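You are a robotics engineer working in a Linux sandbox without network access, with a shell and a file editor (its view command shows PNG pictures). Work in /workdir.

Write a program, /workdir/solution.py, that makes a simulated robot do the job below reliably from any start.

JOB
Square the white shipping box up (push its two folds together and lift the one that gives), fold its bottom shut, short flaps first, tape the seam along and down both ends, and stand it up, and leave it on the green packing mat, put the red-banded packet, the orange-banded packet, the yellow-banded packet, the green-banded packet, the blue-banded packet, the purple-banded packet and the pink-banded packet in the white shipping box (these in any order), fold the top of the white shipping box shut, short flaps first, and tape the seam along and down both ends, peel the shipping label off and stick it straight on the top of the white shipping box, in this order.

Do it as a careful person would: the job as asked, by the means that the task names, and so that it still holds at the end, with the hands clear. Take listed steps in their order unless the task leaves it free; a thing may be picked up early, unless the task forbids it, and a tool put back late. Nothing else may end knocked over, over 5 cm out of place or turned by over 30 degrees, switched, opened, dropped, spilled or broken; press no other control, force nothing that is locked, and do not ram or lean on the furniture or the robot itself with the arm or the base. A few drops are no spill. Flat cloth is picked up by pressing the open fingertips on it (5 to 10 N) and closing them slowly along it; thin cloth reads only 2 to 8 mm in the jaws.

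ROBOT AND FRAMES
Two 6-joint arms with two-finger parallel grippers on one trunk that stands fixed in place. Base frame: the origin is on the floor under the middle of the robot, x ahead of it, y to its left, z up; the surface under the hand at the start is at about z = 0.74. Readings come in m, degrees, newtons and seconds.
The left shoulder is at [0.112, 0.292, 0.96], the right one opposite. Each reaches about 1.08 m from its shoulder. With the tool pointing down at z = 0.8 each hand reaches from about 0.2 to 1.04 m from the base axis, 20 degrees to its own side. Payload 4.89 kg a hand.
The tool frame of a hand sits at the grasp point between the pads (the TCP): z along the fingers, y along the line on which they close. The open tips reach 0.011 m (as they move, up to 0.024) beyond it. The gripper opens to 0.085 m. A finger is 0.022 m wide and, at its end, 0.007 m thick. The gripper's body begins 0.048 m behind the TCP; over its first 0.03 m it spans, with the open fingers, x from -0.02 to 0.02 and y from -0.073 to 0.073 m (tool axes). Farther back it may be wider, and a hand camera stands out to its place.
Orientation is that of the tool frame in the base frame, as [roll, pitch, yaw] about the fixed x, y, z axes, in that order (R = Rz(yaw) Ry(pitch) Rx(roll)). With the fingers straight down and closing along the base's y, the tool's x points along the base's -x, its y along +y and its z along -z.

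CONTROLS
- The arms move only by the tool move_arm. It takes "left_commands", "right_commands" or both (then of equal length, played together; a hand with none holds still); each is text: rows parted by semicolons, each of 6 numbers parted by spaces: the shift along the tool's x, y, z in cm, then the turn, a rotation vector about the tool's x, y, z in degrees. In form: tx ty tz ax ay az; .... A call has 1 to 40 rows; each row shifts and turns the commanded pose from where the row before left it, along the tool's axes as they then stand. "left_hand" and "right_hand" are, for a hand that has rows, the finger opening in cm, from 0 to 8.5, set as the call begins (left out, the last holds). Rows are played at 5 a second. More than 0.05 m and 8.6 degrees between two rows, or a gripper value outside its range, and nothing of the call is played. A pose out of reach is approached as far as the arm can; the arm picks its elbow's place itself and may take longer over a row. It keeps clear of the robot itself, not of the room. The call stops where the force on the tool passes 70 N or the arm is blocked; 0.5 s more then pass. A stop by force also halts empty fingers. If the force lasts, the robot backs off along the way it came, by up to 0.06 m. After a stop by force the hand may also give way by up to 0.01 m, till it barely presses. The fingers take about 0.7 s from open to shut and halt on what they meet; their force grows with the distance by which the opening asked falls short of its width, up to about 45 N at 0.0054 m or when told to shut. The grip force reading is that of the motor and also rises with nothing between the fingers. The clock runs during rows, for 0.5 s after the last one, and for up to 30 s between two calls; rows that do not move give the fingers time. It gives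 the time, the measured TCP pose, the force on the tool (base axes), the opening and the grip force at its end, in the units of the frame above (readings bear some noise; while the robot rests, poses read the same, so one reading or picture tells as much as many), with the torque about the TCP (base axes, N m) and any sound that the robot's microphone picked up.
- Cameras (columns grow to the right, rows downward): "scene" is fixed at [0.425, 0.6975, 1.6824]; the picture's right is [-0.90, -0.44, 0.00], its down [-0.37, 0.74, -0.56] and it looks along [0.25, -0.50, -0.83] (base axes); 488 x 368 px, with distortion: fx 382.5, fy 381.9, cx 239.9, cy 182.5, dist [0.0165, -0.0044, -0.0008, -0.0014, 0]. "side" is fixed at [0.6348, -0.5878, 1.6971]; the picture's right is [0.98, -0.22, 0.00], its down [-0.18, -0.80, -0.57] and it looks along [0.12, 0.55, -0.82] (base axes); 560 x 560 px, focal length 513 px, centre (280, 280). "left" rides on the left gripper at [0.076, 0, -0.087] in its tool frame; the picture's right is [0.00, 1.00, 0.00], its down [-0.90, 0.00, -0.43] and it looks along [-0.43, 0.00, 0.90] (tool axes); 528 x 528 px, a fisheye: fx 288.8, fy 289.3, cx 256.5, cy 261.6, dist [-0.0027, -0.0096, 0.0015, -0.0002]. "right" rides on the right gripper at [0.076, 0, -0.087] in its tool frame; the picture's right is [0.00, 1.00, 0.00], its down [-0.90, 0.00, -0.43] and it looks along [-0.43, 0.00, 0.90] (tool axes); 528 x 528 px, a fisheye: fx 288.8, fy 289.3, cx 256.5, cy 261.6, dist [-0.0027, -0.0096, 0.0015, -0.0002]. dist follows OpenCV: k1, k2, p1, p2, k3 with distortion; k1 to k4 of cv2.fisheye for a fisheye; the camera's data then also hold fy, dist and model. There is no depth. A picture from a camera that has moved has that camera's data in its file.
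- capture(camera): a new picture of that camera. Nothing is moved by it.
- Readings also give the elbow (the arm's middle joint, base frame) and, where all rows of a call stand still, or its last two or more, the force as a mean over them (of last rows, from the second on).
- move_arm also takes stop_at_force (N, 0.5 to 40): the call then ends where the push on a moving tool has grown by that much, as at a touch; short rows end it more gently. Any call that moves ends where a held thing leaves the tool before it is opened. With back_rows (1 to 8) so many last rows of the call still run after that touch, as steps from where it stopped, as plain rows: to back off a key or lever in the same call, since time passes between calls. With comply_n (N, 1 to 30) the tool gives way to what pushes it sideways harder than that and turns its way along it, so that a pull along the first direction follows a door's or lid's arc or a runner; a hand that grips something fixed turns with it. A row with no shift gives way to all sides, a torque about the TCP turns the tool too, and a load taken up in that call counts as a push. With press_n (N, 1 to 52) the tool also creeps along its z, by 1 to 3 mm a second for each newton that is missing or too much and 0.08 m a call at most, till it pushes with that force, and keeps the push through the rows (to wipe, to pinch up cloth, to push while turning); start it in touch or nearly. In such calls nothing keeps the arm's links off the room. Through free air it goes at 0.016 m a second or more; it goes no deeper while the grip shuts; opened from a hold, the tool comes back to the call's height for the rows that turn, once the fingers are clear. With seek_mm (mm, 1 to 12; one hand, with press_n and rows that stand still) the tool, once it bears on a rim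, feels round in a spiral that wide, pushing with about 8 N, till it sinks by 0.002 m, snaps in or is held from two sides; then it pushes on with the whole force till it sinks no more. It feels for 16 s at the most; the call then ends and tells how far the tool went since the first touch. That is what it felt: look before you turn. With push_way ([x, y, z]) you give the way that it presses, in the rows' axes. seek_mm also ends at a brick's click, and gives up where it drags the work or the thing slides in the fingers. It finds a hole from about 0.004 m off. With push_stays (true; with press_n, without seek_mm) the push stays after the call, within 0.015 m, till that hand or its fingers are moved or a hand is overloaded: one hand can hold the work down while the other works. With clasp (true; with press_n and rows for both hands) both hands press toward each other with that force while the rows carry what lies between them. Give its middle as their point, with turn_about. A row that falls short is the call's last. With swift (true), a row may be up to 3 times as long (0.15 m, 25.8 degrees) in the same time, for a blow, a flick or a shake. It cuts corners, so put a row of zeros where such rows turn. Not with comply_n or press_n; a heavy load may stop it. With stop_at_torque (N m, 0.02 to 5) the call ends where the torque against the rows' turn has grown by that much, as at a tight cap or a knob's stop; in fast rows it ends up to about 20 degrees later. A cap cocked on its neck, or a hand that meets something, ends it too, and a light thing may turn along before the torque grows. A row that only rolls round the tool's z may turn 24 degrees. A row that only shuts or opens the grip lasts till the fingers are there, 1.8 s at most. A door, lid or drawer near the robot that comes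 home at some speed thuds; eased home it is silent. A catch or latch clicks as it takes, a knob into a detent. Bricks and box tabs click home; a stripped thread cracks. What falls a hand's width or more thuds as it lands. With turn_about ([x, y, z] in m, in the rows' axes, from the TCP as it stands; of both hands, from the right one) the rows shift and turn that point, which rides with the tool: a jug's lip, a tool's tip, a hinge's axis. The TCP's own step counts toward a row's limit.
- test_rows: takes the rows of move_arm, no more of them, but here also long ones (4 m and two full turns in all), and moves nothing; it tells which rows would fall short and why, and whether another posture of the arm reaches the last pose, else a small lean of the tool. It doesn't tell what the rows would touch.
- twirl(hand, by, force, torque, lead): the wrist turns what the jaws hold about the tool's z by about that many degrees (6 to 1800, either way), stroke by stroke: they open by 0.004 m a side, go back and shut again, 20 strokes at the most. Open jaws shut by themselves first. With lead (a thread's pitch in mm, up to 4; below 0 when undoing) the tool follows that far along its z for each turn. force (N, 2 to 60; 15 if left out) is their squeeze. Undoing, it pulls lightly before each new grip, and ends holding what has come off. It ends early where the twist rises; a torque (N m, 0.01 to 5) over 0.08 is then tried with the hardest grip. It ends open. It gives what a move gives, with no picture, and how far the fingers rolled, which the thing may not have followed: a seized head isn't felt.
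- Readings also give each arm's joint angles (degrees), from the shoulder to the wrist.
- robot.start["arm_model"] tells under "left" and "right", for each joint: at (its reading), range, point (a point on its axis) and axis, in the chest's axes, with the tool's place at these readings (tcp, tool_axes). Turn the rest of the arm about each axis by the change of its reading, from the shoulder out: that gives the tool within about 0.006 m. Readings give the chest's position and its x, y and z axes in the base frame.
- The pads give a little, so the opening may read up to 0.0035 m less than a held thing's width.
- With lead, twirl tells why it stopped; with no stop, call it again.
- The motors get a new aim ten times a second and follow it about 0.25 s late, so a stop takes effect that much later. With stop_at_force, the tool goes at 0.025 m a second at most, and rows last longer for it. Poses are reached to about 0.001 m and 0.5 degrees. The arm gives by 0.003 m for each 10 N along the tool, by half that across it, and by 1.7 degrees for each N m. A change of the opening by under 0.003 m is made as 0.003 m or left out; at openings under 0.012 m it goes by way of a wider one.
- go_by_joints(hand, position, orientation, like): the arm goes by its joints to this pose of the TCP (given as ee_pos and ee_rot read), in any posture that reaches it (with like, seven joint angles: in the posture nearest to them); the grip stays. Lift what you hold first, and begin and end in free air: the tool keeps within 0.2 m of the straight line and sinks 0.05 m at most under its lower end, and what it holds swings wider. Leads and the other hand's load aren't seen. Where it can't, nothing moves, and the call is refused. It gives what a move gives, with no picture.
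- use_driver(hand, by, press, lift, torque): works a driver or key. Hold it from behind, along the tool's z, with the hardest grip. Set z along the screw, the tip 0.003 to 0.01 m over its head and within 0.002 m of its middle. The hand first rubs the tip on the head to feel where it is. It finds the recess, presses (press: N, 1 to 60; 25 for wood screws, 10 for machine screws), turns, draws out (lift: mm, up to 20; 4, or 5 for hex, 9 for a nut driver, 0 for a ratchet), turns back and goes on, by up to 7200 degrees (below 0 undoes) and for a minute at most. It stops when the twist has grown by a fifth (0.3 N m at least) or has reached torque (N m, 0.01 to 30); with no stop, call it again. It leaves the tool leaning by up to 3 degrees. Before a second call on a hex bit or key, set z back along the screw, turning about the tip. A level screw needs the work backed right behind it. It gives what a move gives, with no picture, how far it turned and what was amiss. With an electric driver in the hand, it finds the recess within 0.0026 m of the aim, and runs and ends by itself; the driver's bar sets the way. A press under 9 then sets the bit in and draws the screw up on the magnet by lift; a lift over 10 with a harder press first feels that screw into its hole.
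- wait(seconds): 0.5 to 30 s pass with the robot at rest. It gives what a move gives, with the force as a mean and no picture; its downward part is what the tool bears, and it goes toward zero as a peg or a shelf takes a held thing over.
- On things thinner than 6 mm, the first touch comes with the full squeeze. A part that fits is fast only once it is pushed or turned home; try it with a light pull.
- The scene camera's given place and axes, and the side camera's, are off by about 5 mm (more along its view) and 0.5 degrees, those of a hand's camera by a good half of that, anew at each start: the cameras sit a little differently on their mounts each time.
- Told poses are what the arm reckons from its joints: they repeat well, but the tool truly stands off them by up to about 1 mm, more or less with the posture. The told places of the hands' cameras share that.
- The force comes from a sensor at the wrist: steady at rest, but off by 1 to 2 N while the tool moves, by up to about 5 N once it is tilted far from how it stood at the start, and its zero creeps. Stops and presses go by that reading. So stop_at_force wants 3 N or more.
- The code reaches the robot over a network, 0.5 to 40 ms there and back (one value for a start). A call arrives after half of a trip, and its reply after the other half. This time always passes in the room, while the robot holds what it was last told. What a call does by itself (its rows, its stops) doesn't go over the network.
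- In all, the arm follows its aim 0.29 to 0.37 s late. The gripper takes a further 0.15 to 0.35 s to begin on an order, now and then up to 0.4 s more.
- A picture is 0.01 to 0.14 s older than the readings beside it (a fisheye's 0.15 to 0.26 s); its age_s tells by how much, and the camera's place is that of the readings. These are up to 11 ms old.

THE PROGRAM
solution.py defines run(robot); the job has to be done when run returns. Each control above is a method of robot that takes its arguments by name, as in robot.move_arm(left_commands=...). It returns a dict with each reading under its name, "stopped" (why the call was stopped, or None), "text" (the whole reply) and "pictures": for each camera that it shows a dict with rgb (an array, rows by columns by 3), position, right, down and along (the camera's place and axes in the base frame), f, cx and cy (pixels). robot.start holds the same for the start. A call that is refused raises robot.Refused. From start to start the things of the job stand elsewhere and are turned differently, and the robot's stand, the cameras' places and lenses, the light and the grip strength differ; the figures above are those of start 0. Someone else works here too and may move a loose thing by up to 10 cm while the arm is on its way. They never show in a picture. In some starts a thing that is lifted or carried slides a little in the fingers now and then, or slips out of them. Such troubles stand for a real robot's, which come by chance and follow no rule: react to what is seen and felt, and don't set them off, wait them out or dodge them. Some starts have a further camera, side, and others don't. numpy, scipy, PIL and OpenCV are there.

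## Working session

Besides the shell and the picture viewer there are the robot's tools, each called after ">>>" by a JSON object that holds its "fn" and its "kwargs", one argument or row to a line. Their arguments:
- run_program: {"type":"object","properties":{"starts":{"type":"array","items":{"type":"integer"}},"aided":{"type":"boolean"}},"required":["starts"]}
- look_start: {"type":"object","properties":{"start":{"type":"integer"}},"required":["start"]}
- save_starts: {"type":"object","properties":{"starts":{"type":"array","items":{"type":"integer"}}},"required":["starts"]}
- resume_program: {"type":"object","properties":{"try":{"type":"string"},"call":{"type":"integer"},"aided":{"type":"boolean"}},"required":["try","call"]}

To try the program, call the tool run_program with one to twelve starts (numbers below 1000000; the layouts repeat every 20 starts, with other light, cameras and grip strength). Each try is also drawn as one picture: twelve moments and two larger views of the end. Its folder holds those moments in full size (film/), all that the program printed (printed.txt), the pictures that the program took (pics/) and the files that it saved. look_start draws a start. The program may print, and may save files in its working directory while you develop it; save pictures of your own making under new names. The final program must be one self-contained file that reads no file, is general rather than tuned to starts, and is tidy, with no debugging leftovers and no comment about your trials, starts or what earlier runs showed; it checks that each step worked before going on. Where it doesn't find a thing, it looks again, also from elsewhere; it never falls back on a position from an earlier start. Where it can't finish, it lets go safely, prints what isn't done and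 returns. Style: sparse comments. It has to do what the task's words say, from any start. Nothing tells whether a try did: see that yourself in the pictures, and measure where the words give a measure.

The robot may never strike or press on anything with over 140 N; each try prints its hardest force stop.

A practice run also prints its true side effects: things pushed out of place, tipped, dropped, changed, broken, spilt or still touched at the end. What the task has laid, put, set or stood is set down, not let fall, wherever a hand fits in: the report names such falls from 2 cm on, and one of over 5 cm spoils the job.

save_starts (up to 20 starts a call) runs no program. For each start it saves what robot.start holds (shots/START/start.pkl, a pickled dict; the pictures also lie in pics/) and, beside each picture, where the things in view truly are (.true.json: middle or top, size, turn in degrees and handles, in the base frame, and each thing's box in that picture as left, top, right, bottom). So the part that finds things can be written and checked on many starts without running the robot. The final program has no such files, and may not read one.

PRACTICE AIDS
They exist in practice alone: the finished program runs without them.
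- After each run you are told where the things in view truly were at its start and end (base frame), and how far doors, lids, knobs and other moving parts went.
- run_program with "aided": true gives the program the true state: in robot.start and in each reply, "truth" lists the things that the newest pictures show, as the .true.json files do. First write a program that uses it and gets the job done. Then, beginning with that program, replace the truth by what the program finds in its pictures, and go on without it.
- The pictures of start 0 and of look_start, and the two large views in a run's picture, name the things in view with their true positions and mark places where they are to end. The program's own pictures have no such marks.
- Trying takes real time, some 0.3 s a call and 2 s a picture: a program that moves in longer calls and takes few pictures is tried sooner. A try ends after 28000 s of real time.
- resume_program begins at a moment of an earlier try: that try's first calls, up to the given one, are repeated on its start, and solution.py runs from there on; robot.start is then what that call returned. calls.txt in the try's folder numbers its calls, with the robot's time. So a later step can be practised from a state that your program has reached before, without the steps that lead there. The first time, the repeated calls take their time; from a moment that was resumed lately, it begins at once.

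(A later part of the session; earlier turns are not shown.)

>>> {"fn": "run_program", "kwargs": {
  "starts": [7100,7101,7102,7103,7104,7105,7106,7107,7108,7109]
}}

```text
start 7100: the program ran to its end; ended at 1275 s after 503 calls; force stops 0; side effects: none; picture: runs/081_start7100/film.png
truly, at the start (base frame, m): white shipping box middle [0.74, 0.135, 0.742], turned -90.0 degrees; green packing mat top [0.748, 0.05, 0.74], turned 90.0 degrees; red-banded packet middle [0.609, 0.363, 0.75], turned -157.0 degrees; white shipping box inside top [0.695, 0.135, 0.828], turned -90.0 degrees; orange-banded packet middle [0.72, 0.345, 0.75], turned -92.0 degrees; yellow-banded packet middle [0.846, 0.328, 0.75], turned 8.0 degrees; green-banded packet middle [0.919, 0.456, 0.75], turned 60.0 degrees; blue-banded packet middle [0.605, 0.477, 0.75], turned -121.0 degrees; purple-banded packet middle [0.745, 0.571, 0.75], turned -177.0 degrees; pink-banded packet middle [0.802, 0.459, 0.75], turned -40.0 degrees; shipping label middle [0.798, -0.415, 0.815], turned -90.0 degrees; white shipping box back bottom flap middle [0.646, -0.035, 0.752], turned to 0.0 degrees (shut 90.0, open 0.0); white shipping box right bottom flap middle [0.65, -0.08, 0.745], turned to -0.0 degrees (shut 90.0, open 0.0); white shipping box back wall middle [0.74, -0.035, 0.752], turned to 178.0 degrees (shut 90.0, open 0.0); white shipping box right wall middle [0.74, -0.08, 0.745], turned to 2.0 degrees (shut 90.0, open 0.0); white shipping box front bottom flap middle [0.646, 0.135, 0.742], turned to 0.0 degrees (shut 90.0, open 0.0)
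truly, at the end (base frame, m): white shipping box middle [0.795, 0.047, 0.792], turned -91.0 degrees; green packing mat top [0.748, 0.05, 0.74], turned 90.0 degrees; red-banded packet middle [0.763, -0.008, 0.757], turned 89.0 degrees; white shipping box inside top [0.709, 0.048, 0.748], turned -91.0 degrees; orange-banded packet middle [0.646, 0.094, 0.757], turned -91.0 degrees; yellow-banded packet middle [0.703, -0.009, 0.757], turned -91.0 degrees; green-banded packet middle [0.707, 0.041, 0.778], turned 91.0 degrees; blue-banded packet middle [0.756, 0.095, 0.757], turned -90.0 degrees; purple-banded packet middle [0.653, -0.01, 0.757], turned 90.0 degrees; pink-banded packet middle [0.704, 0.09, 0.757], turned 90.0 degrees; shipping label middle [0.74, 0.045, 0.845], turned -1.0 degrees; white shipping box left top flap middle [0.71, 0.135, 0.839], turned to 89.9 degrees (shut 90.0, open 0.0)
truly, parts that move: white shipping box back bottom flap turns from 90 (shut) to 0 (open) degrees: 0 at the start, 0 to 90.3 on the way, 90.1 at the end; white shipping box right bottom flap turns from 90 (shut) to 0 (open) degrees: -0 at the start, -0 to 146.7 on the way, 89.7 at the end; white shipping box back wall turns from 90 (shut) to 0 (open) degrees: 178 at the start, 45 to 178 on the way, 91.2 at the end; white shipping box right wall turns from 90 (shut) to 0 (open) degrees: 2 at the start, 2 to 135 on the way, 88.8 at the end; white shipping box front bottom flap turns from 90 (shut) to 0 (open) degrees: 0 at the start, 0 to 90.3 on the way, 90 at the end; white shipping box left wall turns from 90 (shut) to 0 (open) degrees: 2 at the start, 2 to 93.8 on the way, 88.8 at the end; white shipping box left bottom flap turns from 90 (shut) to 0 (open) degrees: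 0 at the start, 0 to 143.9 on the way, 89.7 at the end; white shipping box left top flap turns from 90 (shut) to 0 (open) degrees: 0 at the start, 0 to 141.7 on the way, 89.9 at the end

start 7101: the program ran to its end; ended at 1255 s after 500 calls; force stops 0; side effects: none; picture: runs/081_start7101/film.png
truly, at the start (base frame, m): white shipping box middle [0.629, 0.098, 0.742], turned -75.0 degrees; green packing mat top [0.698, 0.05, 0.74], turned 90.0 degrees; red-banded packet middle [0.637, 0.345, 0.75], turned -121.0 degrees; white shipping box inside top [0.586, 0.086, 0.828], turned -75.0 degrees; orange-banded packet middle [0.543, 0.415, 0.75], turned -85.0 degrees; yellow-banded packet middle [0.906, 0.51, 0.75], turned 75.0 degrees; green-banded packet middle [0.774, 0.362, 0.75], turned -143.0 degrees; blue-banded packet middle [0.577, 0.577, 0.75], turned -75.0 degrees; purple-banded packet middle [0.679, 0.48, 0.75], turned -113.0 degrees; pink-banded packet middle [0.771, 0.507, 0.75], turned -96.0 degrees; shipping label middle [0.692, -0.428, 0.815], turned -106.0 degrees; white shipping box back bottom flap middle [0.583, -0.091, 0.752], turned to 0.0 degrees (shut 90.0, open 0.0); white shipping box back wall middle [0.674, -0.066, 0.752], turned to 178.0 degrees (shut 90.0, open 0.0); white shipping box right bottom flap middle [0.599, -0.133, 0.745], turned to -0.0 degrees (shut 90.0, open 0.0); white shipping box front bottom flap middle [0.539, 0.073, 0.742], turned to 0.0 degrees (shut 90.0, open 0.0); white shipping box left bottom flap middle [0.53, 0.118, 0.749], turned to 0.0 degrees (shut 90.0, open 0.0)
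truly, at the end (base frame, m): white shipping box middle [0.743, 0.051, 0.792], turned -90.0 degrees; green packing mat top [0.698, 0.05, 0.74], turned 90.0 degrees; red-banded packet middle [0.593, 0.104, 0.757], turned -90.0 degrees; white shipping box inside top [0.656, 0.052, 0.748], turned -90.0 degrees; orange-banded packet middle [0.703, 0.106, 0.757], turned -90.0 degrees; yellow-banded packet middle [0.656, 0.052, 0.778], turned 91.0 degrees; green-banded packet middle [0.655, -0.003, 0.757], turned 90.0 degrees; blue-banded packet middle [0.712, 0.001, 0.757], turned 90.0 degrees; purple-banded packet middle [0.602, -0.002, 0.757], turned 90.0 degrees; pink-banded packet middle [0.65, 0.105, 0.757], turned -91.0 degrees; shipping label middle [0.694, 0.051, 0.845], turned 0.0 degrees; label feeder middle [0.714, -0.435, 0.777], turned -106.0 degrees; white shipping box left top flap middle [0.657, 0.139, 0.839], turned to 89.9 degrees (shut 90.0, open 0.0); white shipping box left wall middle [0.657, 0.183, 0.792], turned to 89.2 degrees (shut 90.0, open 0.0)
truly, parts that move: white shipping box back bottom flap turns from 90 (shut) to 0 (open) degrees: 0 at the start, 0 to 90.3 on the way, 90 at the end; white shipping box back wall turns from 90 (shut) to 0 (open) degrees: 178 at the start, 45.1 to 178 on the way, 90.8 at the end; white shipping box right bottom flap turns from 90 (shut) to 0 (open) degrees: -0 at the start, -0 to 144.7 on the way, 89.7 at the end; white shipping box front bottom flap turns from 90 (shut) to 0 (open) degrees: 0 at the start, 0 to 90.3 on the way, 90 at the end; white shipping box left bottom flap turns from 90 (shut) to 0 (open) degrees: 0 at the start, 0 to 147.5 on the way, 89.7 at the end; white shipping box left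 top flap turns from 90 (shut) to 0 (open) degrees: 0 at the start, 0 to 144.7 on the way, 89.9 at the end; white shipping box front top flap turns from 90 (shut) to 0 (open) degrees: 0 at the start, -0.1 to 90.3 on the way, 90.2 at the end; white shipping box left wall turns from 90 (shut) to 0 (open) degrees: 2 at the start, 2 to 121.3 on the way, 89.2 at the end

start 7102: the program ran to its end; ended at 1255 s after 469 calls; force stops 0; side effects: none; picture: runs/081_start7102/film.png
truly, at the start (base frame, m): white shipping box middle [0.697, 0.025, 0.742], turned -94.0 degrees; green packing mat top [0.748, -0.05, 0.74], turned 90.0 degrees; red-banded packet middle [0.628, 0.249, 0.75], turned -51.0 degrees; white shipping box inside top [0.652, 0.028, 0.828], turned -94.0 degrees; orange-banded packet middle [0.737, 0.248, 0.75], turned -90.0 degrees; yellow-banded packet middle [0.806, 0.252, 0.75], turned -92.0 degrees; green-banded packet middle [0.939, 0.307, 0.75], turned -179.0 degrees; blue-banded packet middle [0.67, 0.423, 0.75], turned 40.0 degrees; purple-banded packet middle [0.764, 0.402, 0.75], turned -91.0 degrees; pink-banded packet middle [0.936, 0.447, 0.75], turned 68.0 degrees; shipping label middle [0.813, -0.52, 0.815], turned -120.0 degrees; white shipping box back bottom flap middle [0.592, -0.139, 0.752], turned to 0.0 degrees (shut 90.0, open 0.0); white shipping box right bottom flap middle [0.593, -0.184, 0.745], turned to -0.0 degrees (shut 90.0, open 0.0); white shipping box back wall middle [0.686, -0.145, 0.752], turned to 178.0 degrees (shut 90.0, open 0.0); white shipping box front bottom flap middle [0.603, 0.031, 0.742], turned to 0.0 degrees (shut 90.0, open 0.0); white shipping box right wall middle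 [0.683, -0.19, 0.745], turned to 2.0 degrees (shut 90.0, open 0.0)
truly, at the end (base frame, m): white shipping box middle [0.792, -0.048, 0.792], turned -90.0 degrees; green packing mat top [0.748, -0.05, 0.74], turned 90.0 degrees; red-banded packet middle [0.759, 0.003, 0.757], turned 90.0 degrees; white shipping box inside top [0.706, -0.048, 0.748], turned -90.0 degrees; orange-banded packet middle [0.648, 0.002, 0.757], turned 90.0 degrees; yellow-banded packet middle [0.701, 0.002, 0.757], turned 89.0 degrees; green-banded packet middle [0.703, -0.046, 0.778], turned -90.0 degrees; blue-banded packet middle [0.753, -0.098, 0.757], turned -89.0 degrees; purple-banded packet middle [0.649, -0.098, 0.757], turned 90.0 degrees; pink-banded packet middle [0.699, -0.098, 0.757], turned -91.0 degrees; shipping label middle [0.739, -0.048, 0.845], turned 0.0 degrees; white shipping box right top flap middle [0.705, -0.138, 0.839], turned to 89.9 degrees (shut 90.0, open 0.0)
truly, parts that move: white shipping box back bottom flap turns from 90 (shut) to 0 (open) degrees: 0 at the start, 0 to 90.3 on the way, 90.1 at the end; white shipping box right bottom flap turns from 90 (shut) to 0 (open) degrees: -0 at the start, -0 to 146.3 on the way, 89.7 at the end; white shipping box back wall turns from 90 (shut) to 0 (open) degrees: 178 at the start, 55.1 to 178 on the way, 91.1 at the end; white shipping box front bottom flap turns from 90 (shut) to 0 (open) degrees: 0 at the start, 0 to 90.3 on the way, 90 at the end; white shipping box right wall turns from 90 (shut) to 0 (open) degrees: 2 at the start, 2 to 135 on the way, 88.9 at the end; white shipping box back top flap turns from 90 (shut) to 0 (open) degrees: 0 at the start, 0 to 90.3 on the way, 90 at the end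; white shipping box left wall turns from 90 (shut) to 0 (open) degrees: 2 at the start, 2 to 93.8 on the way, 88.9 at the end; white shipping box right top flap turns from 90 (shut) to 0 (open) degrees: -0 at the start, -0 to 141.4 on the way, 89.9 at the end

start 7103: the program ran to its end; ended at 1307 s after 511 calls; force stops 0; side effects: none; picture: runs/081_start7103/film.png
truly, at the start (base frame, m): white shipping box middle [0.693, 0.085, 0.742], turned -88.0 degrees; green packing mat top [0.698, 0.0, 0.74], turned 90.0 degrees; red-banded packet middle [0.615, 0.313, 0.75], turned 3.0 degrees; white shipping box inside top [0.648, 0.083, 0.828], turned -88.0 degrees; orange-banded packet middle [0.768, 0.288, 0.75], turned -59.0 degrees; yellow-banded packet middle [0.709, 0.507, 0.75], turned 179.0 degrees; green-banded packet middle [0.94, 0.316, 0.75], turned 66.0 degrees; blue-banded packet middle [0.587, 0.409, 0.75], turned 74.0 degrees; purple-banded packet middle [0.726, 0.41, 0.75], turned -83.0 degrees; pink-banded packet middle [0.907, 0.486, 0.75], turned -132.0 degrees; shipping label middle [0.855, -0.45, 0.815], turned -89.0 degrees; white shipping box back bottom flap middle [0.606, -0.089, 0.752], turned to 0.0 degrees (shut 90.0, open 0.0); white shipping box right bottom flap middle [0.611, -0.134, 0.745], turned to -0.0 degrees (shut 90.0, open 0.0); white shipping box front bottom flap middle [0.599, 0.081, 0.742], turned to 0.0 degrees (shut 90.0, open 0.0); white shipping box back wall middle [0.699, -0.085, 0.752], turned to 178.0 degrees (shut 90.0, open 0.0); white shipping box left bottom flap middle [0.601, 0.126, 0.749], turned to 0.0 degrees (shut 90.0, open 0.0)
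truly, at the end (base frame, m): white shipping box middle [0.746, -0.003, 0.792], turned -91.0 degrees; green packing mat top [0.698, 0.0, 0.74], turned 90.0 degrees; red-banded packet middle [0.708, -0.057, 0.757], turned -94.0 degrees; white shipping box inside top [0.659, -0.001, 0.748], turned -91.0 degrees; orange-banded packet middle [0.656, 0.05, 0.757], turned 88.0 degrees; yellow-banded packet middle [0.596, 0.051, 0.757], turned -91.0 degrees; green-banded packet middle [0.674, -0.003, 0.771], turned 87.0 degrees; blue-banded packet middle [0.716, 0.051, 0.757], turned 90.0 degrees; pink-banded packet middle [0.653, -0.059, 0.757], turned 89.0 degrees; shipping label middle [0.692, -0.005, 0.845], turned 0.0 degrees; blue tape gun middle [0.691, -0.303, 0.769], turned 6.0 degrees
truly, parts that move: white shipping box back bottom flap turns from 90 (shut) to 0 (open) degrees: 0 at the start, 0 to 90.3 on the way, 90.1 at the end; white shipping box right bottom flap turns from 90 (shut) to 0 (open) degrees: -0 at the start, -0 to 146.2 on the way, 89.7 at the end; white shipping box front bottom flap turns from 90 (shut) to 0 (open) degrees: 0 at the start, 0 to 90.3 on the way, 90 at the end; white shipping box back wall turns from 90 (shut) to 0 (open) degrees: 178 at the start, 45.1 to 178 on the way, 91.4 at the end; white shipping box left bottom flap turns from 90 (shut) to 0 (open) degrees: 0 at the start, 0 to 147.1 on the way, 89.7 at the end; white shipping box left wall turns from 90 (shut) to 0 (open) degrees: 2 at the start, 2 to 121.2 on the way, 88.6 at the end; white shipping box right wall turns from 90 (shut) to 0 (open) degrees: 2 at the start, 2 to 134.9 on the way, 88.6 at the end; white shipping box left top flap turns from 90 (shut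) to 0 (open) degrees: 0 at the start, 0 to 143.6 on the way, 89.9 at the end
Setback: the box has moved

start 7104: the program ran to its end; ended at 1270 s after 491 calls; force stops 0; side effects: none; picture: runs/081_start7104/film.png
truly, at the start (base frame, m): white shipping box middle [0.79, 0.085, 0.742], turned -90.0 degrees; green packing mat top [0.798, 0.0, 0.74], turned 90.0 degrees; red-banded packet middle [0.911, 0.305, 0.75], turned -98.0 degrees; white shipping box inside top [0.745, 0.085, 0.828], turned -90.0 degrees; orange-banded packet middle [0.77, 0.295, 0.75], turned -92.0 degrees; yellow-banded packet middle [0.848, 0.295, 0.75], turned -89.0 degrees; green-banded packet middle [1.006, 0.329, 0.75], turned 78.0 degrees; blue-banded packet middle [0.724, 0.39, 0.75], turned 8.0 degrees; purple-banded packet middle [0.809, 0.423, 0.75], turned -91.0 degrees; pink-banded packet middle [0.727, 0.483, 0.75], turned -86.0 degrees; shipping label middle [0.848, -0.465, 0.815], turned -90.0 degrees; white shipping box back bottom flap middle [0.696, -0.085, 0.752], turned to 0.0 degrees (shut 90.0, open 0.0); white shipping box right bottom flap middle [0.7, -0.13, 0.745], turned to -0.0 degrees (shut 90.0, open 0.0); white shipping box back wall middle [0.79, -0.085, 0.752], turned to 178.0 degrees (shut 90.0, open 0.0); white shipping box right wall middle [0.79, -0.13, 0.745], turned to 2.0 degrees (shut 90.0, open 0.0); white shipping box front bottom flap middle [0.696, 0.085, 0.742], turned to 0.0 degrees (shut 90.0, open 0.0)
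truly, at the end (base frame, m): white shipping box middle [0.846, -0.002, 0.792], turned -91.0 degrees; green packing mat top [0.798, 0.0, 0.74], turned 90.0 degrees; red-banded packet middle [0.757, -0.058, 0.757], turned 91.0 degrees; white shipping box inside top [0.76, -0.001, 0.748], turned -91.0 degrees; orange-banded packet middle [0.697, 0.043, 0.757], turned -91.0 degrees; yellow-banded packet middle [0.755, 0.041, 0.757], turned 90.0 degrees; green-banded packet middle [0.775, -0.004, 0.77], turned 90.0 degrees; purple-banded packet middle [0.706, -0.059, 0.757], turned 90.0 degrees; shipping label middle [0.797, -0.009, 0.845], turned -1.0 degrees
truly, parts that move: white shipping box back bottom flap turns from 90 (shut) to 0 (open) degrees: 0 at the start, 0 to 90.3 on the way, 90.1 at the end; white shipping box right bottom flap turns from 90 (shut) to 0 (open) degrees: -0 at the start, -0 to 144.9 on the way, 89.7 at the end; white shipping box back wall turns from 90 (shut) to 0 (open) degrees: 178 at the start, 52.6 to 178 on the way, 91.4 at the end; white shipping box right wall turns from 90 (shut) to 0 (open) degrees: 2 at the start, 2 to 135 on the way, 88.6 at the end; white shipping box front bottom flap turns from 90 (shut) to 0 (open) degrees: 0 at the start, 0 to 90.3 on the way, 90 at the end; white shipping box left bottom flap turns from 90 (shut) to 0 (open) degrees: 0 at the start, 0 to 146.9 on the way, 89.7 at the end; white shipping box left wall turns from 90 (shut) to 0 (open) degrees: 2 at the start, 2 to 93.6 on the way, 88.6 at the end; white shipping box left top flap turns from 90 (shut) to 0 (open) degrees: 0 at the start, 0 to 141.9 on the way, 89.9 at the end

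start 7105: the program ran to its end; ended at 1277 s after 488 calls; force stops 0; side effects: none; picture: runs/081_start7105/film.png
truly, at the start (base frame, m): white shipping box middle [0.72, 0.095, 0.742], turned -81.0 degrees; green packing mat top [0.698, 0.0, 0.74], turned 90.0 degrees; red-banded packet middle [0.58, 0.299, 0.75], turned 134.0 degrees; white shipping box inside top [0.676, 0.088, 0.828], turned -81.0 degrees; orange-banded packet middle [0.697, 0.305, 0.75], turned -90.0 degrees; yellow-banded packet middle [0.605, 0.543, 0.75], turned -155.0 degrees; green-banded packet middle [0.916, 0.247, 0.75], turned 106.0 degrees; blue-banded packet middle [0.65, 0.434, 0.75], turned 77.0 degrees; purple-banded packet middle [0.809, 0.352, 0.75], turned 86.0 degrees; pink-banded packet middle [0.855, 0.528, 0.75], turned 142.0 degrees; shipping label middle [0.698, -0.454, 0.815], turned -97.0 degrees; white shipping box back bottom flap middle [0.653, -0.087, 0.752], turned to 0.0 degrees (shut 90.0, open 0.0); white shipping box right bottom flap middle [0.663, -0.131, 0.745], turned to -0.0 degrees (shut 90.0, open 0.0); white shipping box front bottom flap middle [0.627, 0.081, 0.742], turned to 0.0 degrees (shut 90.0, open 0.0); white shipping box back wall middle [0.745, -0.073, 0.752], turned to 178.0 degrees (shut 90.0, open 0.0); white shipping box left bottom flap middle [0.624, 0.126, 0.749], turned to 0.0 degrees (shut 90.0, open 0.0)
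truly, at the end (base frame, m): white shipping box middle [0.743, -0.001, 0.792], turned -90.0 degrees; green packing mat top [0.698, 0.0, 0.74], turned 90.0 degrees; red-banded packet middle [0.704, 0.054, 0.757], turned -87.0 degrees; white shipping box inside top [0.656, -0.001, 0.748], turned -90.0 degrees; orange-banded packet middle [0.594, -0.047, 0.757], turned -92.0 degrees; green-banded packet middle [0.67, 0.0, 0.771], turned -88.0 degrees; purple-banded packet middle [0.652, 0.052, 0.757], turned 90.0 degrees; pink-banded packet middle [0.653, -0.053, 0.757], turned 90.0 degrees; shipping label middle [0.69, 0.0, 0.845], turned 0.0 degrees; label feeder middle [0.721, -0.457, 0.777], turned -97.0 degrees; blue tape gun middle [0.716, -0.297, 0.769], turned 4.0 degrees
truly, parts that move: white shipping box back bottom flap turns from 90 (shut) to 0 (open) degrees: 0 at the start, 0 to 90.3 on the way, 90.1 at the end; white shipping box right bottom flap turns from 90 (shut) to 0 (open) degrees: -0 at the start, -0 to 144.1 on the way, 89.7 at the end; white shipping box front bottom flap turns from 90 (shut) to 0 (open) degrees: 0 at the start, 0 to 90.3 on the way, 90 at the end; white shipping box back wall turns from 90 (shut) to 0 (open) degrees: 178 at the start, 60.4 to 178 on the way, 90.7 at the end; white shipping box left bottom flap turns from 90 (shut) to 0 (open) degrees: 0 at the start, 0 to 148.1 on the way, 89.7 at the end; white shipping box left wall turns from 90 (shut) to 0 (open) degrees: 2 at the start, 2 to 119.6 on the way, 89.3 at the end; white shipping box right wall turns from 90 (shut) to 0 (open) degrees: 2 at the start, 2 to 135 on the way, 89.3 at the end; white shipping box left top flap turns from 90 (shut) to 0 (open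) degrees: 0 at the start, 0 to 145.2 on the way, 89.9 at the end

start 7106: the program ran to its end; ended at 1588 s after 614 calls; force stops 0; side effects: none; picture: runs/081_start7106/film.png
truly, at the start (base frame, m): green packing mat top [0.798, -0.05, 0.74], turned 90.0 degrees; red-banded packet middle [0.654, 0.363, 0.75], turned 94.0 degrees; white shipping box inside top [0.742, -0.027, 0.828], turned -73.0 degrees; orange-banded packet middle [0.691, 0.241, 0.75], turned 177.0 degrees; yellow-banded packet middle [0.849, 0.279, 0.75], turned -82.0 degrees; green-banded packet middle [0.937, 0.265, 0.75], turned 126.0 degrees; blue-banded packet middle [0.723, 0.417, 0.75], turned -90.0 degrees; purple-banded packet middle [0.831, 0.464, 0.75], turned -1.0 degrees; pink-banded packet middle [0.967, 0.389, 0.75], turned 95.0 degrees; shipping label middle [0.864, -0.536, 0.815], turned -119.0 degrees; white shipping box front bottom flap middle [0.695, -0.041, 0.742], turned to 0.0 degrees (shut 90.0, open 0.0); white shipping box back bottom flap middle [0.743, -0.204, 0.752], turned to 0.0 degrees (shut 90.0, open 0.0); white shipping box left bottom flap middle [0.685, 0.003, 0.749], turned to 0.0 degrees (shut 90.0, open 0.0); white shipping box back wall middle [0.833, -0.177, 0.752], turned to 178.0 degrees (shut 90.0, open 0.0); white shipping box left wall middle [0.772, 0.029, 0.749], turned to 2.0 degrees (shut 90.0, open 0.0); white shipping box front top flap middle [0.874, 0.013, 0.742], turned to 0.0 degrees (shut 90.0, open 0.0)
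truly, at the end (base frame, m): white shipping box middle [0.844, -0.052, 0.792], turned -90.0 degrees; green packing mat top [0.798, -0.05, 0.74], turned 90.0 degrees; red-banded packet middle [0.813, 0.0, 0.757], turned 91.0 degrees; white shipping box inside top [0.758, -0.051, 0.748], turned -90.0 degrees; yellow-banded packet middle [0.753, 0.001, 0.757], turned 89.0 degrees; green-banded packet middle [0.754, -0.105, 0.757], turned 90.0 degrees; blue-banded packet middle [0.695, 0.0, 0.757], turned -91.0 degrees; purple-banded packet middle [0.694, -0.102, 0.757], turned -91.0 degrees; pink-banded packet middle [0.773, -0.051, 0.771], turned -89.0 degrees; shipping label middle [0.791, -0.05, 0.845], turned 0.0 degrees
truly, parts that move: white shipping box front bottom flap turns from 90 (shut) to 0 (open) degrees: 0 at the start, 0 to 90.3 on the way, 90 at the end; white shipping box back bottom flap turns from 90 (shut) to 0 (open) degrees: 0 at the start, 0 to 90.3 on the way, 90.1 at the end; white shipping box left bottom flap turns from 90 (shut) to 0 (open) degrees: 0 at the start, 0 to 146 on the way, 89.7 at the end; white shipping box back wall turns from 90 (shut) to 0 (open) degrees: 178 at the start, 45.2 to 178 on the way, 91 at the end; white shipping box left wall turns from 90 (shut) to 0 (open) degrees: 2 at the start, 2 to 117.8 on the way, 89 at the end; white shipping box front top flap turns from 90 (shut) to 0 (open) degrees: 0 at the start, 0 to 90.3 on the way, 90.1 at the end; white shipping box left top flap turns from 90 (shut) to 0 (open) degrees: 0 at the start, 0 to 144.9 on the way, 89.9 at the end; white shipping box right wall turns from 90 (shut) to 0 (open) degrees: 2 at the start, 2 to 134.8 on the way, 89 at the end
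Setback: the load slipped out of the fingers
Setback: the fingers missed the handle of the tape gun
Setback: the fingers missed the handle of the tape gun
Setback: the fingers missed the handle of the tape gun
Setback: the fingers missed the handle of the tape gun
Setback: the fingers missed the handle of the tape gun
Setback: the tape gun is nowhere to be seen

start 7107: the program ran to its end; ended at 1309 s after 514 calls; force stops 0; side effects: none; picture: runs/081_start7107/film.png
truly, at the start (base frame, m): white shipping box middle [0.84, 0.135, 0.742], turned -90.0 degrees; green packing mat top [0.848, 0.05, 0.74], turned 90.0 degrees; red-banded packet middle [0.726, 0.326, 0.75], turned 92.0 degrees; white shipping box inside top [0.795, 0.135, 0.828], turned -90.0 degrees; orange-banded packet middle [1.066, 0.378, 0.75], turned -76.0 degrees; yellow-banded packet middle [0.88, 0.377, 0.75], turned 124.0 degrees; green-banded packet middle [0.976, 0.345, 0.75], turned -93.0 degrees; blue-banded packet middle [0.729, 0.519, 0.75], turned 65.0 degrees; purple-banded packet middle [0.794, 0.337, 0.75], turned 83.0 degrees; pink-banded packet middle [0.867, 0.498, 0.75], turned -163.0 degrees; shipping label middle [0.898, -0.415, 0.815], turned -90.0 degrees; white shipping box right bottom flap middle [0.75, -0.08, 0.745], turned to -0.0 degrees (shut 90.0, open 0.0); white shipping box back bottom flap middle [0.746, -0.035, 0.752], turned to 0.0 degrees (shut 90.0, open 0.0); white shipping box back wall middle [0.84, -0.035, 0.752], turned to 178.0 degrees (shut 90.0, open 0.0); white shipping box front bottom flap middle [0.746, 0.135, 0.742], turned to 0.0 degrees (shut 90.0, open 0.0); blue tape gun middle [0.864, -0.26, 0.769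], turned 0.0 degrees
truly, at the end (base frame, m): white shipping box middle [0.89, 0.053, 0.792], turned -89.0 degrees; green packing mat top [0.848, 0.05, 0.74], turned 90.0 degrees; red-banded packet middle [0.854, 0.105, 0.757], turned 91.0 degrees; white shipping box inside top [0.804, 0.052, 0.748], turned -89.0 degrees; orange-banded packet middle [0.804, 0.055, 0.778], turned -88.0 degrees; yellow-banded packet middle [0.795, 0.102, 0.757], turned -89.0 degrees; green-banded packet middle [0.806, -0.006, 0.757], turned 92.0 degrees; blue-banded packet middle [0.857, -0.009, 0.757], turned -88.0 degrees; purple-banded packet middle [0.746, 0.102, 0.757], turned 91.0 degrees; pink-banded packet middle [0.753, -0.011, 0.757], turned 91.0 degrees; shipping label middle [0.835, 0.052, 0.845], turned 3.0 degrees
truly, parts that move: white shipping box right bottom flap turns from 90 (shut) to 0 (open) degrees: -0 at the start, -0 to 144.7 on the way, 89.7 at the end; white shipping box back bottom flap turns from 90 (shut) to 0 (open) degrees: 0 at the start, 0 to 90.3 on the way, 90.1 at the end; white shipping box back wall turns from 90 (shut) to 0 (open) degrees: 178 at the start, 45 to 178 on the way, 90.4 at the end; white shipping box front bottom flap turns from 90 (shut) to 0 (open) degrees: 0 at the start, 0 to 90.3 on the way, 90 at the end; white shipping box left bottom flap turns from 90 (shut) to 0 (open) degrees: 0 at the start, 0 to 147.4 on the way, 89.7 at the end; white shipping box left wall turns from 90 (shut) to 0 (open) degrees: 2 at the start, 2 to 135 on the way, 89.6 at the end; white shipping box left top flap turns from 90 (shut) to 0 (open) degrees: 0 at the start, 0 to 141 on the way, 89.9 at the end; white shipping box right top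 flap turns from 90 (shut) to 0 (open) degrees: -0 at the start, -0 to 143.8 on the way, 89.9 at the end
Setback: the box has moved

start 7108: the program ran to its end; ended at 1266 s after 481 calls; force stops 0; side effects: none; picture: runs/081_start7108/film.png
truly, at the start (base frame, m): white shipping box middle [0.675, -0.026, 0.742], turned -88.0 degrees; green packing mat top [0.698, -0.1, 0.74], turned 90.0 degrees; red-banded packet middle [0.592, 0.195, 0.75], turned -87.0 degrees; white shipping box inside top [0.63, -0.027, 0.828], turned -88.0 degrees; orange-banded packet middle [0.712, 0.182, 0.75], turned 105.0 degrees; yellow-banded packet middle [0.827, 0.169, 0.75], turned 32.0 degrees; green-banded packet middle [0.904, 0.288, 0.75], turned 121.0 degrees; blue-banded packet middle [0.601, 0.379, 0.75], turned -35.0 degrees; purple-banded packet middle [0.784, 0.335, 0.75], turned 53.0 degrees; pink-banded packet middle [0.523, 0.208, 0.75], turned -91.0 degrees; shipping label middle [0.629, -0.594, 0.815], turned -89.0 degrees; white shipping box back bottom flap middle [0.587, -0.199, 0.752], turned to 0.0 degrees (shut 90.0, open 0.0); white shipping box right bottom flap middle [0.593, -0.244, 0.745], turned to -0.0 degrees (shut 90.0, open 0.0); white shipping box back wall middle [0.681, -0.196, 0.752], turned to 178.0 degrees (shut 90.0, open 0.0); white shipping box right wall middle [0.683, -0.241, 0.745], turned to 2.0 degrees (shut 90.0, open 0.0); white shipping box front bottom flap middle [0.581, -0.029, 0.742], turned to 0.0 degrees (shut 90.0, open 0.0)
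truly, at the end (base frame, m): white shipping box middle [0.746, -0.098, 0.792], turned -90.0 degrees; green packing mat top [0.698, -0.1, 0.74], turned 90.0 degrees; red-banded packet middle [0.711, -0.153, 0.757], turned -89.0 degrees; white shipping box inside top [0.659, -0.098, 0.748], turned -90.0 degrees; orange-banded packet middle [0.603, -0.151, 0.757], turned 90.0 degrees; yellow-banded packet middle [0.655, -0.151, 0.757], turned -89.0 degrees; green-banded packet middle [0.657, -0.101, 0.778], turned -89.0 degrees; blue-banded packet middle [0.602, -0.048, 0.757], turned 91.0 degrees; purple-banded packet middle [0.656, -0.05, 0.757], turned 91.0 degrees; pink-banded packet middle [0.714, -0.048, 0.757], turned 90.0 degrees; shipping label middle [0.694, -0.106, 0.845], turned 1.0 degrees; white shipping box right top flap middle [0.658, -0.189, 0.839], turned to 89.9 degrees (shut 90.0, open 0.0); white shipping box right wall middle [0.659, -0.232, 0.792], turned to 88.5 degrees (shut 90.0, open 0.0); label feeder middle [0.652, -0.593, 0.777], turned -89.0 degrees; blue tape gun middle [0.721, -0.402, 0.769], turned 3.0 degrees; white shipping box back top flap middle [0.616, -0.102, 0.843], turned to 90.1 degrees (shut 90.0, open 0.0)
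truly, parts that move: white shipping box back bottom flap turns from 90 (shut) to 0 (open) degrees: 0 at the start, 0 to 90.3 on the way, 90.1 at the end; white shipping box right bottom flap turns from 90 (shut) to 0 (open) degrees: -0 at the start, -0 to 147.5 on the way, 89.7 at the end; white shipping box back wall turns from 90 (shut) to 0 (open) degrees: 178 at the start, 45 to 178 on the way, 91.5 at the end; white shipping box right wall turns from 90 (shut) to 0 (open) degrees: 2 at the start, 2 to 135 on the way, 88.5 at the end; white shipping box front bottom flap turns from 90 (shut) to 0 (open) degrees: 0 at the start, 0 to 90.3 on the way, 90 at the end; white shipping box back top flap turns from 90 (shut) to 0 (open) degrees: 0 at the start, 0 to 90.3 on the way, 90.1 at the end; white shipping box left wall turns from 90 (shut) to 0 (open) degrees: 2 at the start, 2 to 121.8 on the way, 88.5 at the end; white shipping box left top flap turns from 90 (shut) to 0 (open) degrees: 0 at the start, 0 to 142.8 on the way, 89.9 at the end
Setback: the box has moved

start 7109: the program ran to its end; ended at 1257 s after 491 calls; force stops 0; side effects: none; picture: runs/081_start7109/film.png
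truly, at the start (base frame, m): white shipping box middle [0.69, 0.135, 0.742], turned -90.0 degrees; green packing mat top [0.698, 0.05, 0.74], turned 90.0 degrees; red-banded packet middle [0.575, 0.431, 0.75], turned -38.0 degrees; white shipping box inside top [0.645, 0.135, 0.828], turned -90.0 degrees; orange-banded packet middle [0.839, 0.448, 0.75], turned 159.0 degrees; yellow-banded packet middle [0.748, 0.345, 0.75], turned -89.0 degrees; green-banded packet middle [0.826, 0.345, 0.75], turned -93.0 degrees; blue-banded packet middle [0.58, 0.542, 0.75], turned 157.0 degrees; purple-banded packet middle [0.709, 0.473, 0.75], turned -91.0 degrees; pink-banded packet middle [0.839, 0.542, 0.75], turned 163.0 degrees; shipping label middle [0.748, -0.415, 0.815], turned -90.0 degrees; white shipping box back bottom flap middle [0.596, -0.035, 0.752], turned to 0.0 degrees (shut 90.0, open 0.0); white shipping box right bottom flap middle [0.6, -0.08, 0.745], turned to -0.0 degrees (shut 90.0, open 0.0); white shipping box back wall middle [0.69, -0.035, 0.752], turned to 178.0 degrees (shut 90.0, open 0.0); white shipping box front bottom flap middle [0.596, 0.135, 0.742], turned to 0.0 degrees (shut 90.0, open 0.0); white shipping box right wall middle [0.69, -0.08, 0.745], turned to 2.0 degrees (shut 90.0, open 0.0)
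truly, at the end (base frame, m): white shipping box middle [0.742, 0.048, 0.792], turned -90.0 degrees; green packing mat top [0.698, 0.05, 0.74], turned 90.0 degrees; red-banded packet middle [0.71, 0.096, 0.757], turned 90.0 degrees; white shipping box inside top [0.655, 0.048, 0.748], turned -90.0 degrees; orange-banded packet middle [0.652, -0.003, 0.757], turned 91.0 degrees; yellow-banded packet middle [0.599, -0.002, 0.757], turned 90.0 degrees; green-banded packet middle [0.648, 0.095, 0.757], turned -90.0 degrees; blue-banded packet middle [0.709, -0.002, 0.757], turned 90.0 degrees; purple-banded packet middle [0.592, 0.095, 0.757], turned -90.0 degrees; pink-banded packet middle [0.652, 0.045, 0.778], turned -89.0 degrees; shipping label middle [0.695, 0.051, 0.846], turned 0.0 degrees; white shipping box left top flap middle [0.656, 0.135, 0.839], turned to 89.9 degrees (shut 90.0, open 0.0); white shipping box left wall middle [0.655, 0.179, 0.792], turned to 88.8 degrees (shut 90.0, open 0.0); label feeder middle [0.771, -0.415, 0.777], turned -90.0 degrees; blue tape gun middle [0.711, -0.268, 0.769], turned 8.0 degrees
truly, parts that move: white shipping box back bottom flap turns from 90 (shut) to 0 (open) degrees: 0 at the start, 0 to 90.3 on the way, 90.1 at the end; white shipping box right bottom flap turns from 90 (shut) to 0 (open) degrees: -0 at the start, -0 to 146.3 on the way, 89.7 at the end; white shipping box back wall turns from 90 (shut) to 0 (open) degrees: 178 at the start, 60 to 178 on the way, 91.2 at the end; white shipping box front bottom flap turns from 90 (shut) to 0 (open) degrees: 0 at the start, 0 to 90.3 on the way, 90 at the end; white shipping box right wall turns from 90 (shut) to 0 (open) degrees: 2 at the start, 2 to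 135 on the way, 88.8 at the end; white shipping box left wall turns from 90 (shut) to 0 (open) degrees: 2 at the start, 2 to 120 on the way, 88.8 at the end; white shipping box left top flap turns from 90 (shut) to 0 (open) degrees: 0 at the start, 0 to 142.5 on the way, 89.9 at the end; white shipping box left bottom flap turns from 90 (shut) to 0 (open) degrees: 0 at the start, 0 to 144.4 on the way, 89.7 at the end
```

```bash
cd /workdir
cat dev/verify.py; python3 dev/verify.py 081 0 5; python3 dev/verify.py 081 5 10; ls v | grep verify
```

```text
import sys,glob,json
import numpy as np
from PIL import Image, ImageDraw
runs=sorted(glob.glob('/workdir/runs/%s_*'%sys.argv[1]))
lo,hi=int(sys.argv[2]),int(sys.argv[3])
rows=[]
for r in runs[lo:hi]:
    fs=sorted((f for f in glob.glob(r+'/pics/*.json') if not f.split('/')[-1].startswith('000_')),key=lambda f:int(f.split('/')[-1].split('_')[0]))
    sel=[]
    for f in fs:
        d=json.load(open(f)); a=np.array(d['along'])
        want=np.array([0.03,0.32*1.2,0.2]); want/=np.linalg.norm(want)
        if abs(abs(a[1])-want[1])<.02 and abs(a[2]+want[2])<.02: sel.append(f)
    print(r.split('/')[-1],[f.split('/')[-1][:-5] for f in sel])
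    rows.append((r,sel[-4:]+[fs[-1]]))
S=300
W=Image.new('RGB',(5*S,S*len(rows)))
for j,(r,sel) in enumerate(rows):
    for i,f in enumerate(sel):
        im=Image.open(f[:-5]+'.png').convert('RGB').crop((110,110,410,410))
        ImageDraw.Draw(im).text((3,3),r[-4:]+' '+f.split('/')[-1][:-5],fill=(255,255,0))
        W.paste(im,(i*S,j*S))
W.save('/workdir/v/verify%d.png'%lo)
081_start7100 ['230_left', '231_right', '495_left', '496_right']
081_start7101 ['231_left', '232_right', '498_left', '499_right']
081_start7102 ['198_left', '199_right', '464_left', '465_right']
081_start7103 ['241_left', '242_right', '510_left', '511_right']
081_start7104 ['211_left', '212_right', '486_left', '487_right']
081_start7105 ['222_left', '223_right', '488_left', '489_right']
081_start7106 ['216_left', '217_right', '617_left', '618_right']
081_start7107 ['230_left', '231_right', '509_left', '510_right']
081_start7108 ['217_left', '218_right', '479_left', '480_right']
081_start7109 ['224_left', '225_right', '489_left', '490_right']
verify0.png
verify4.png
verify5.png
verify8.png
```

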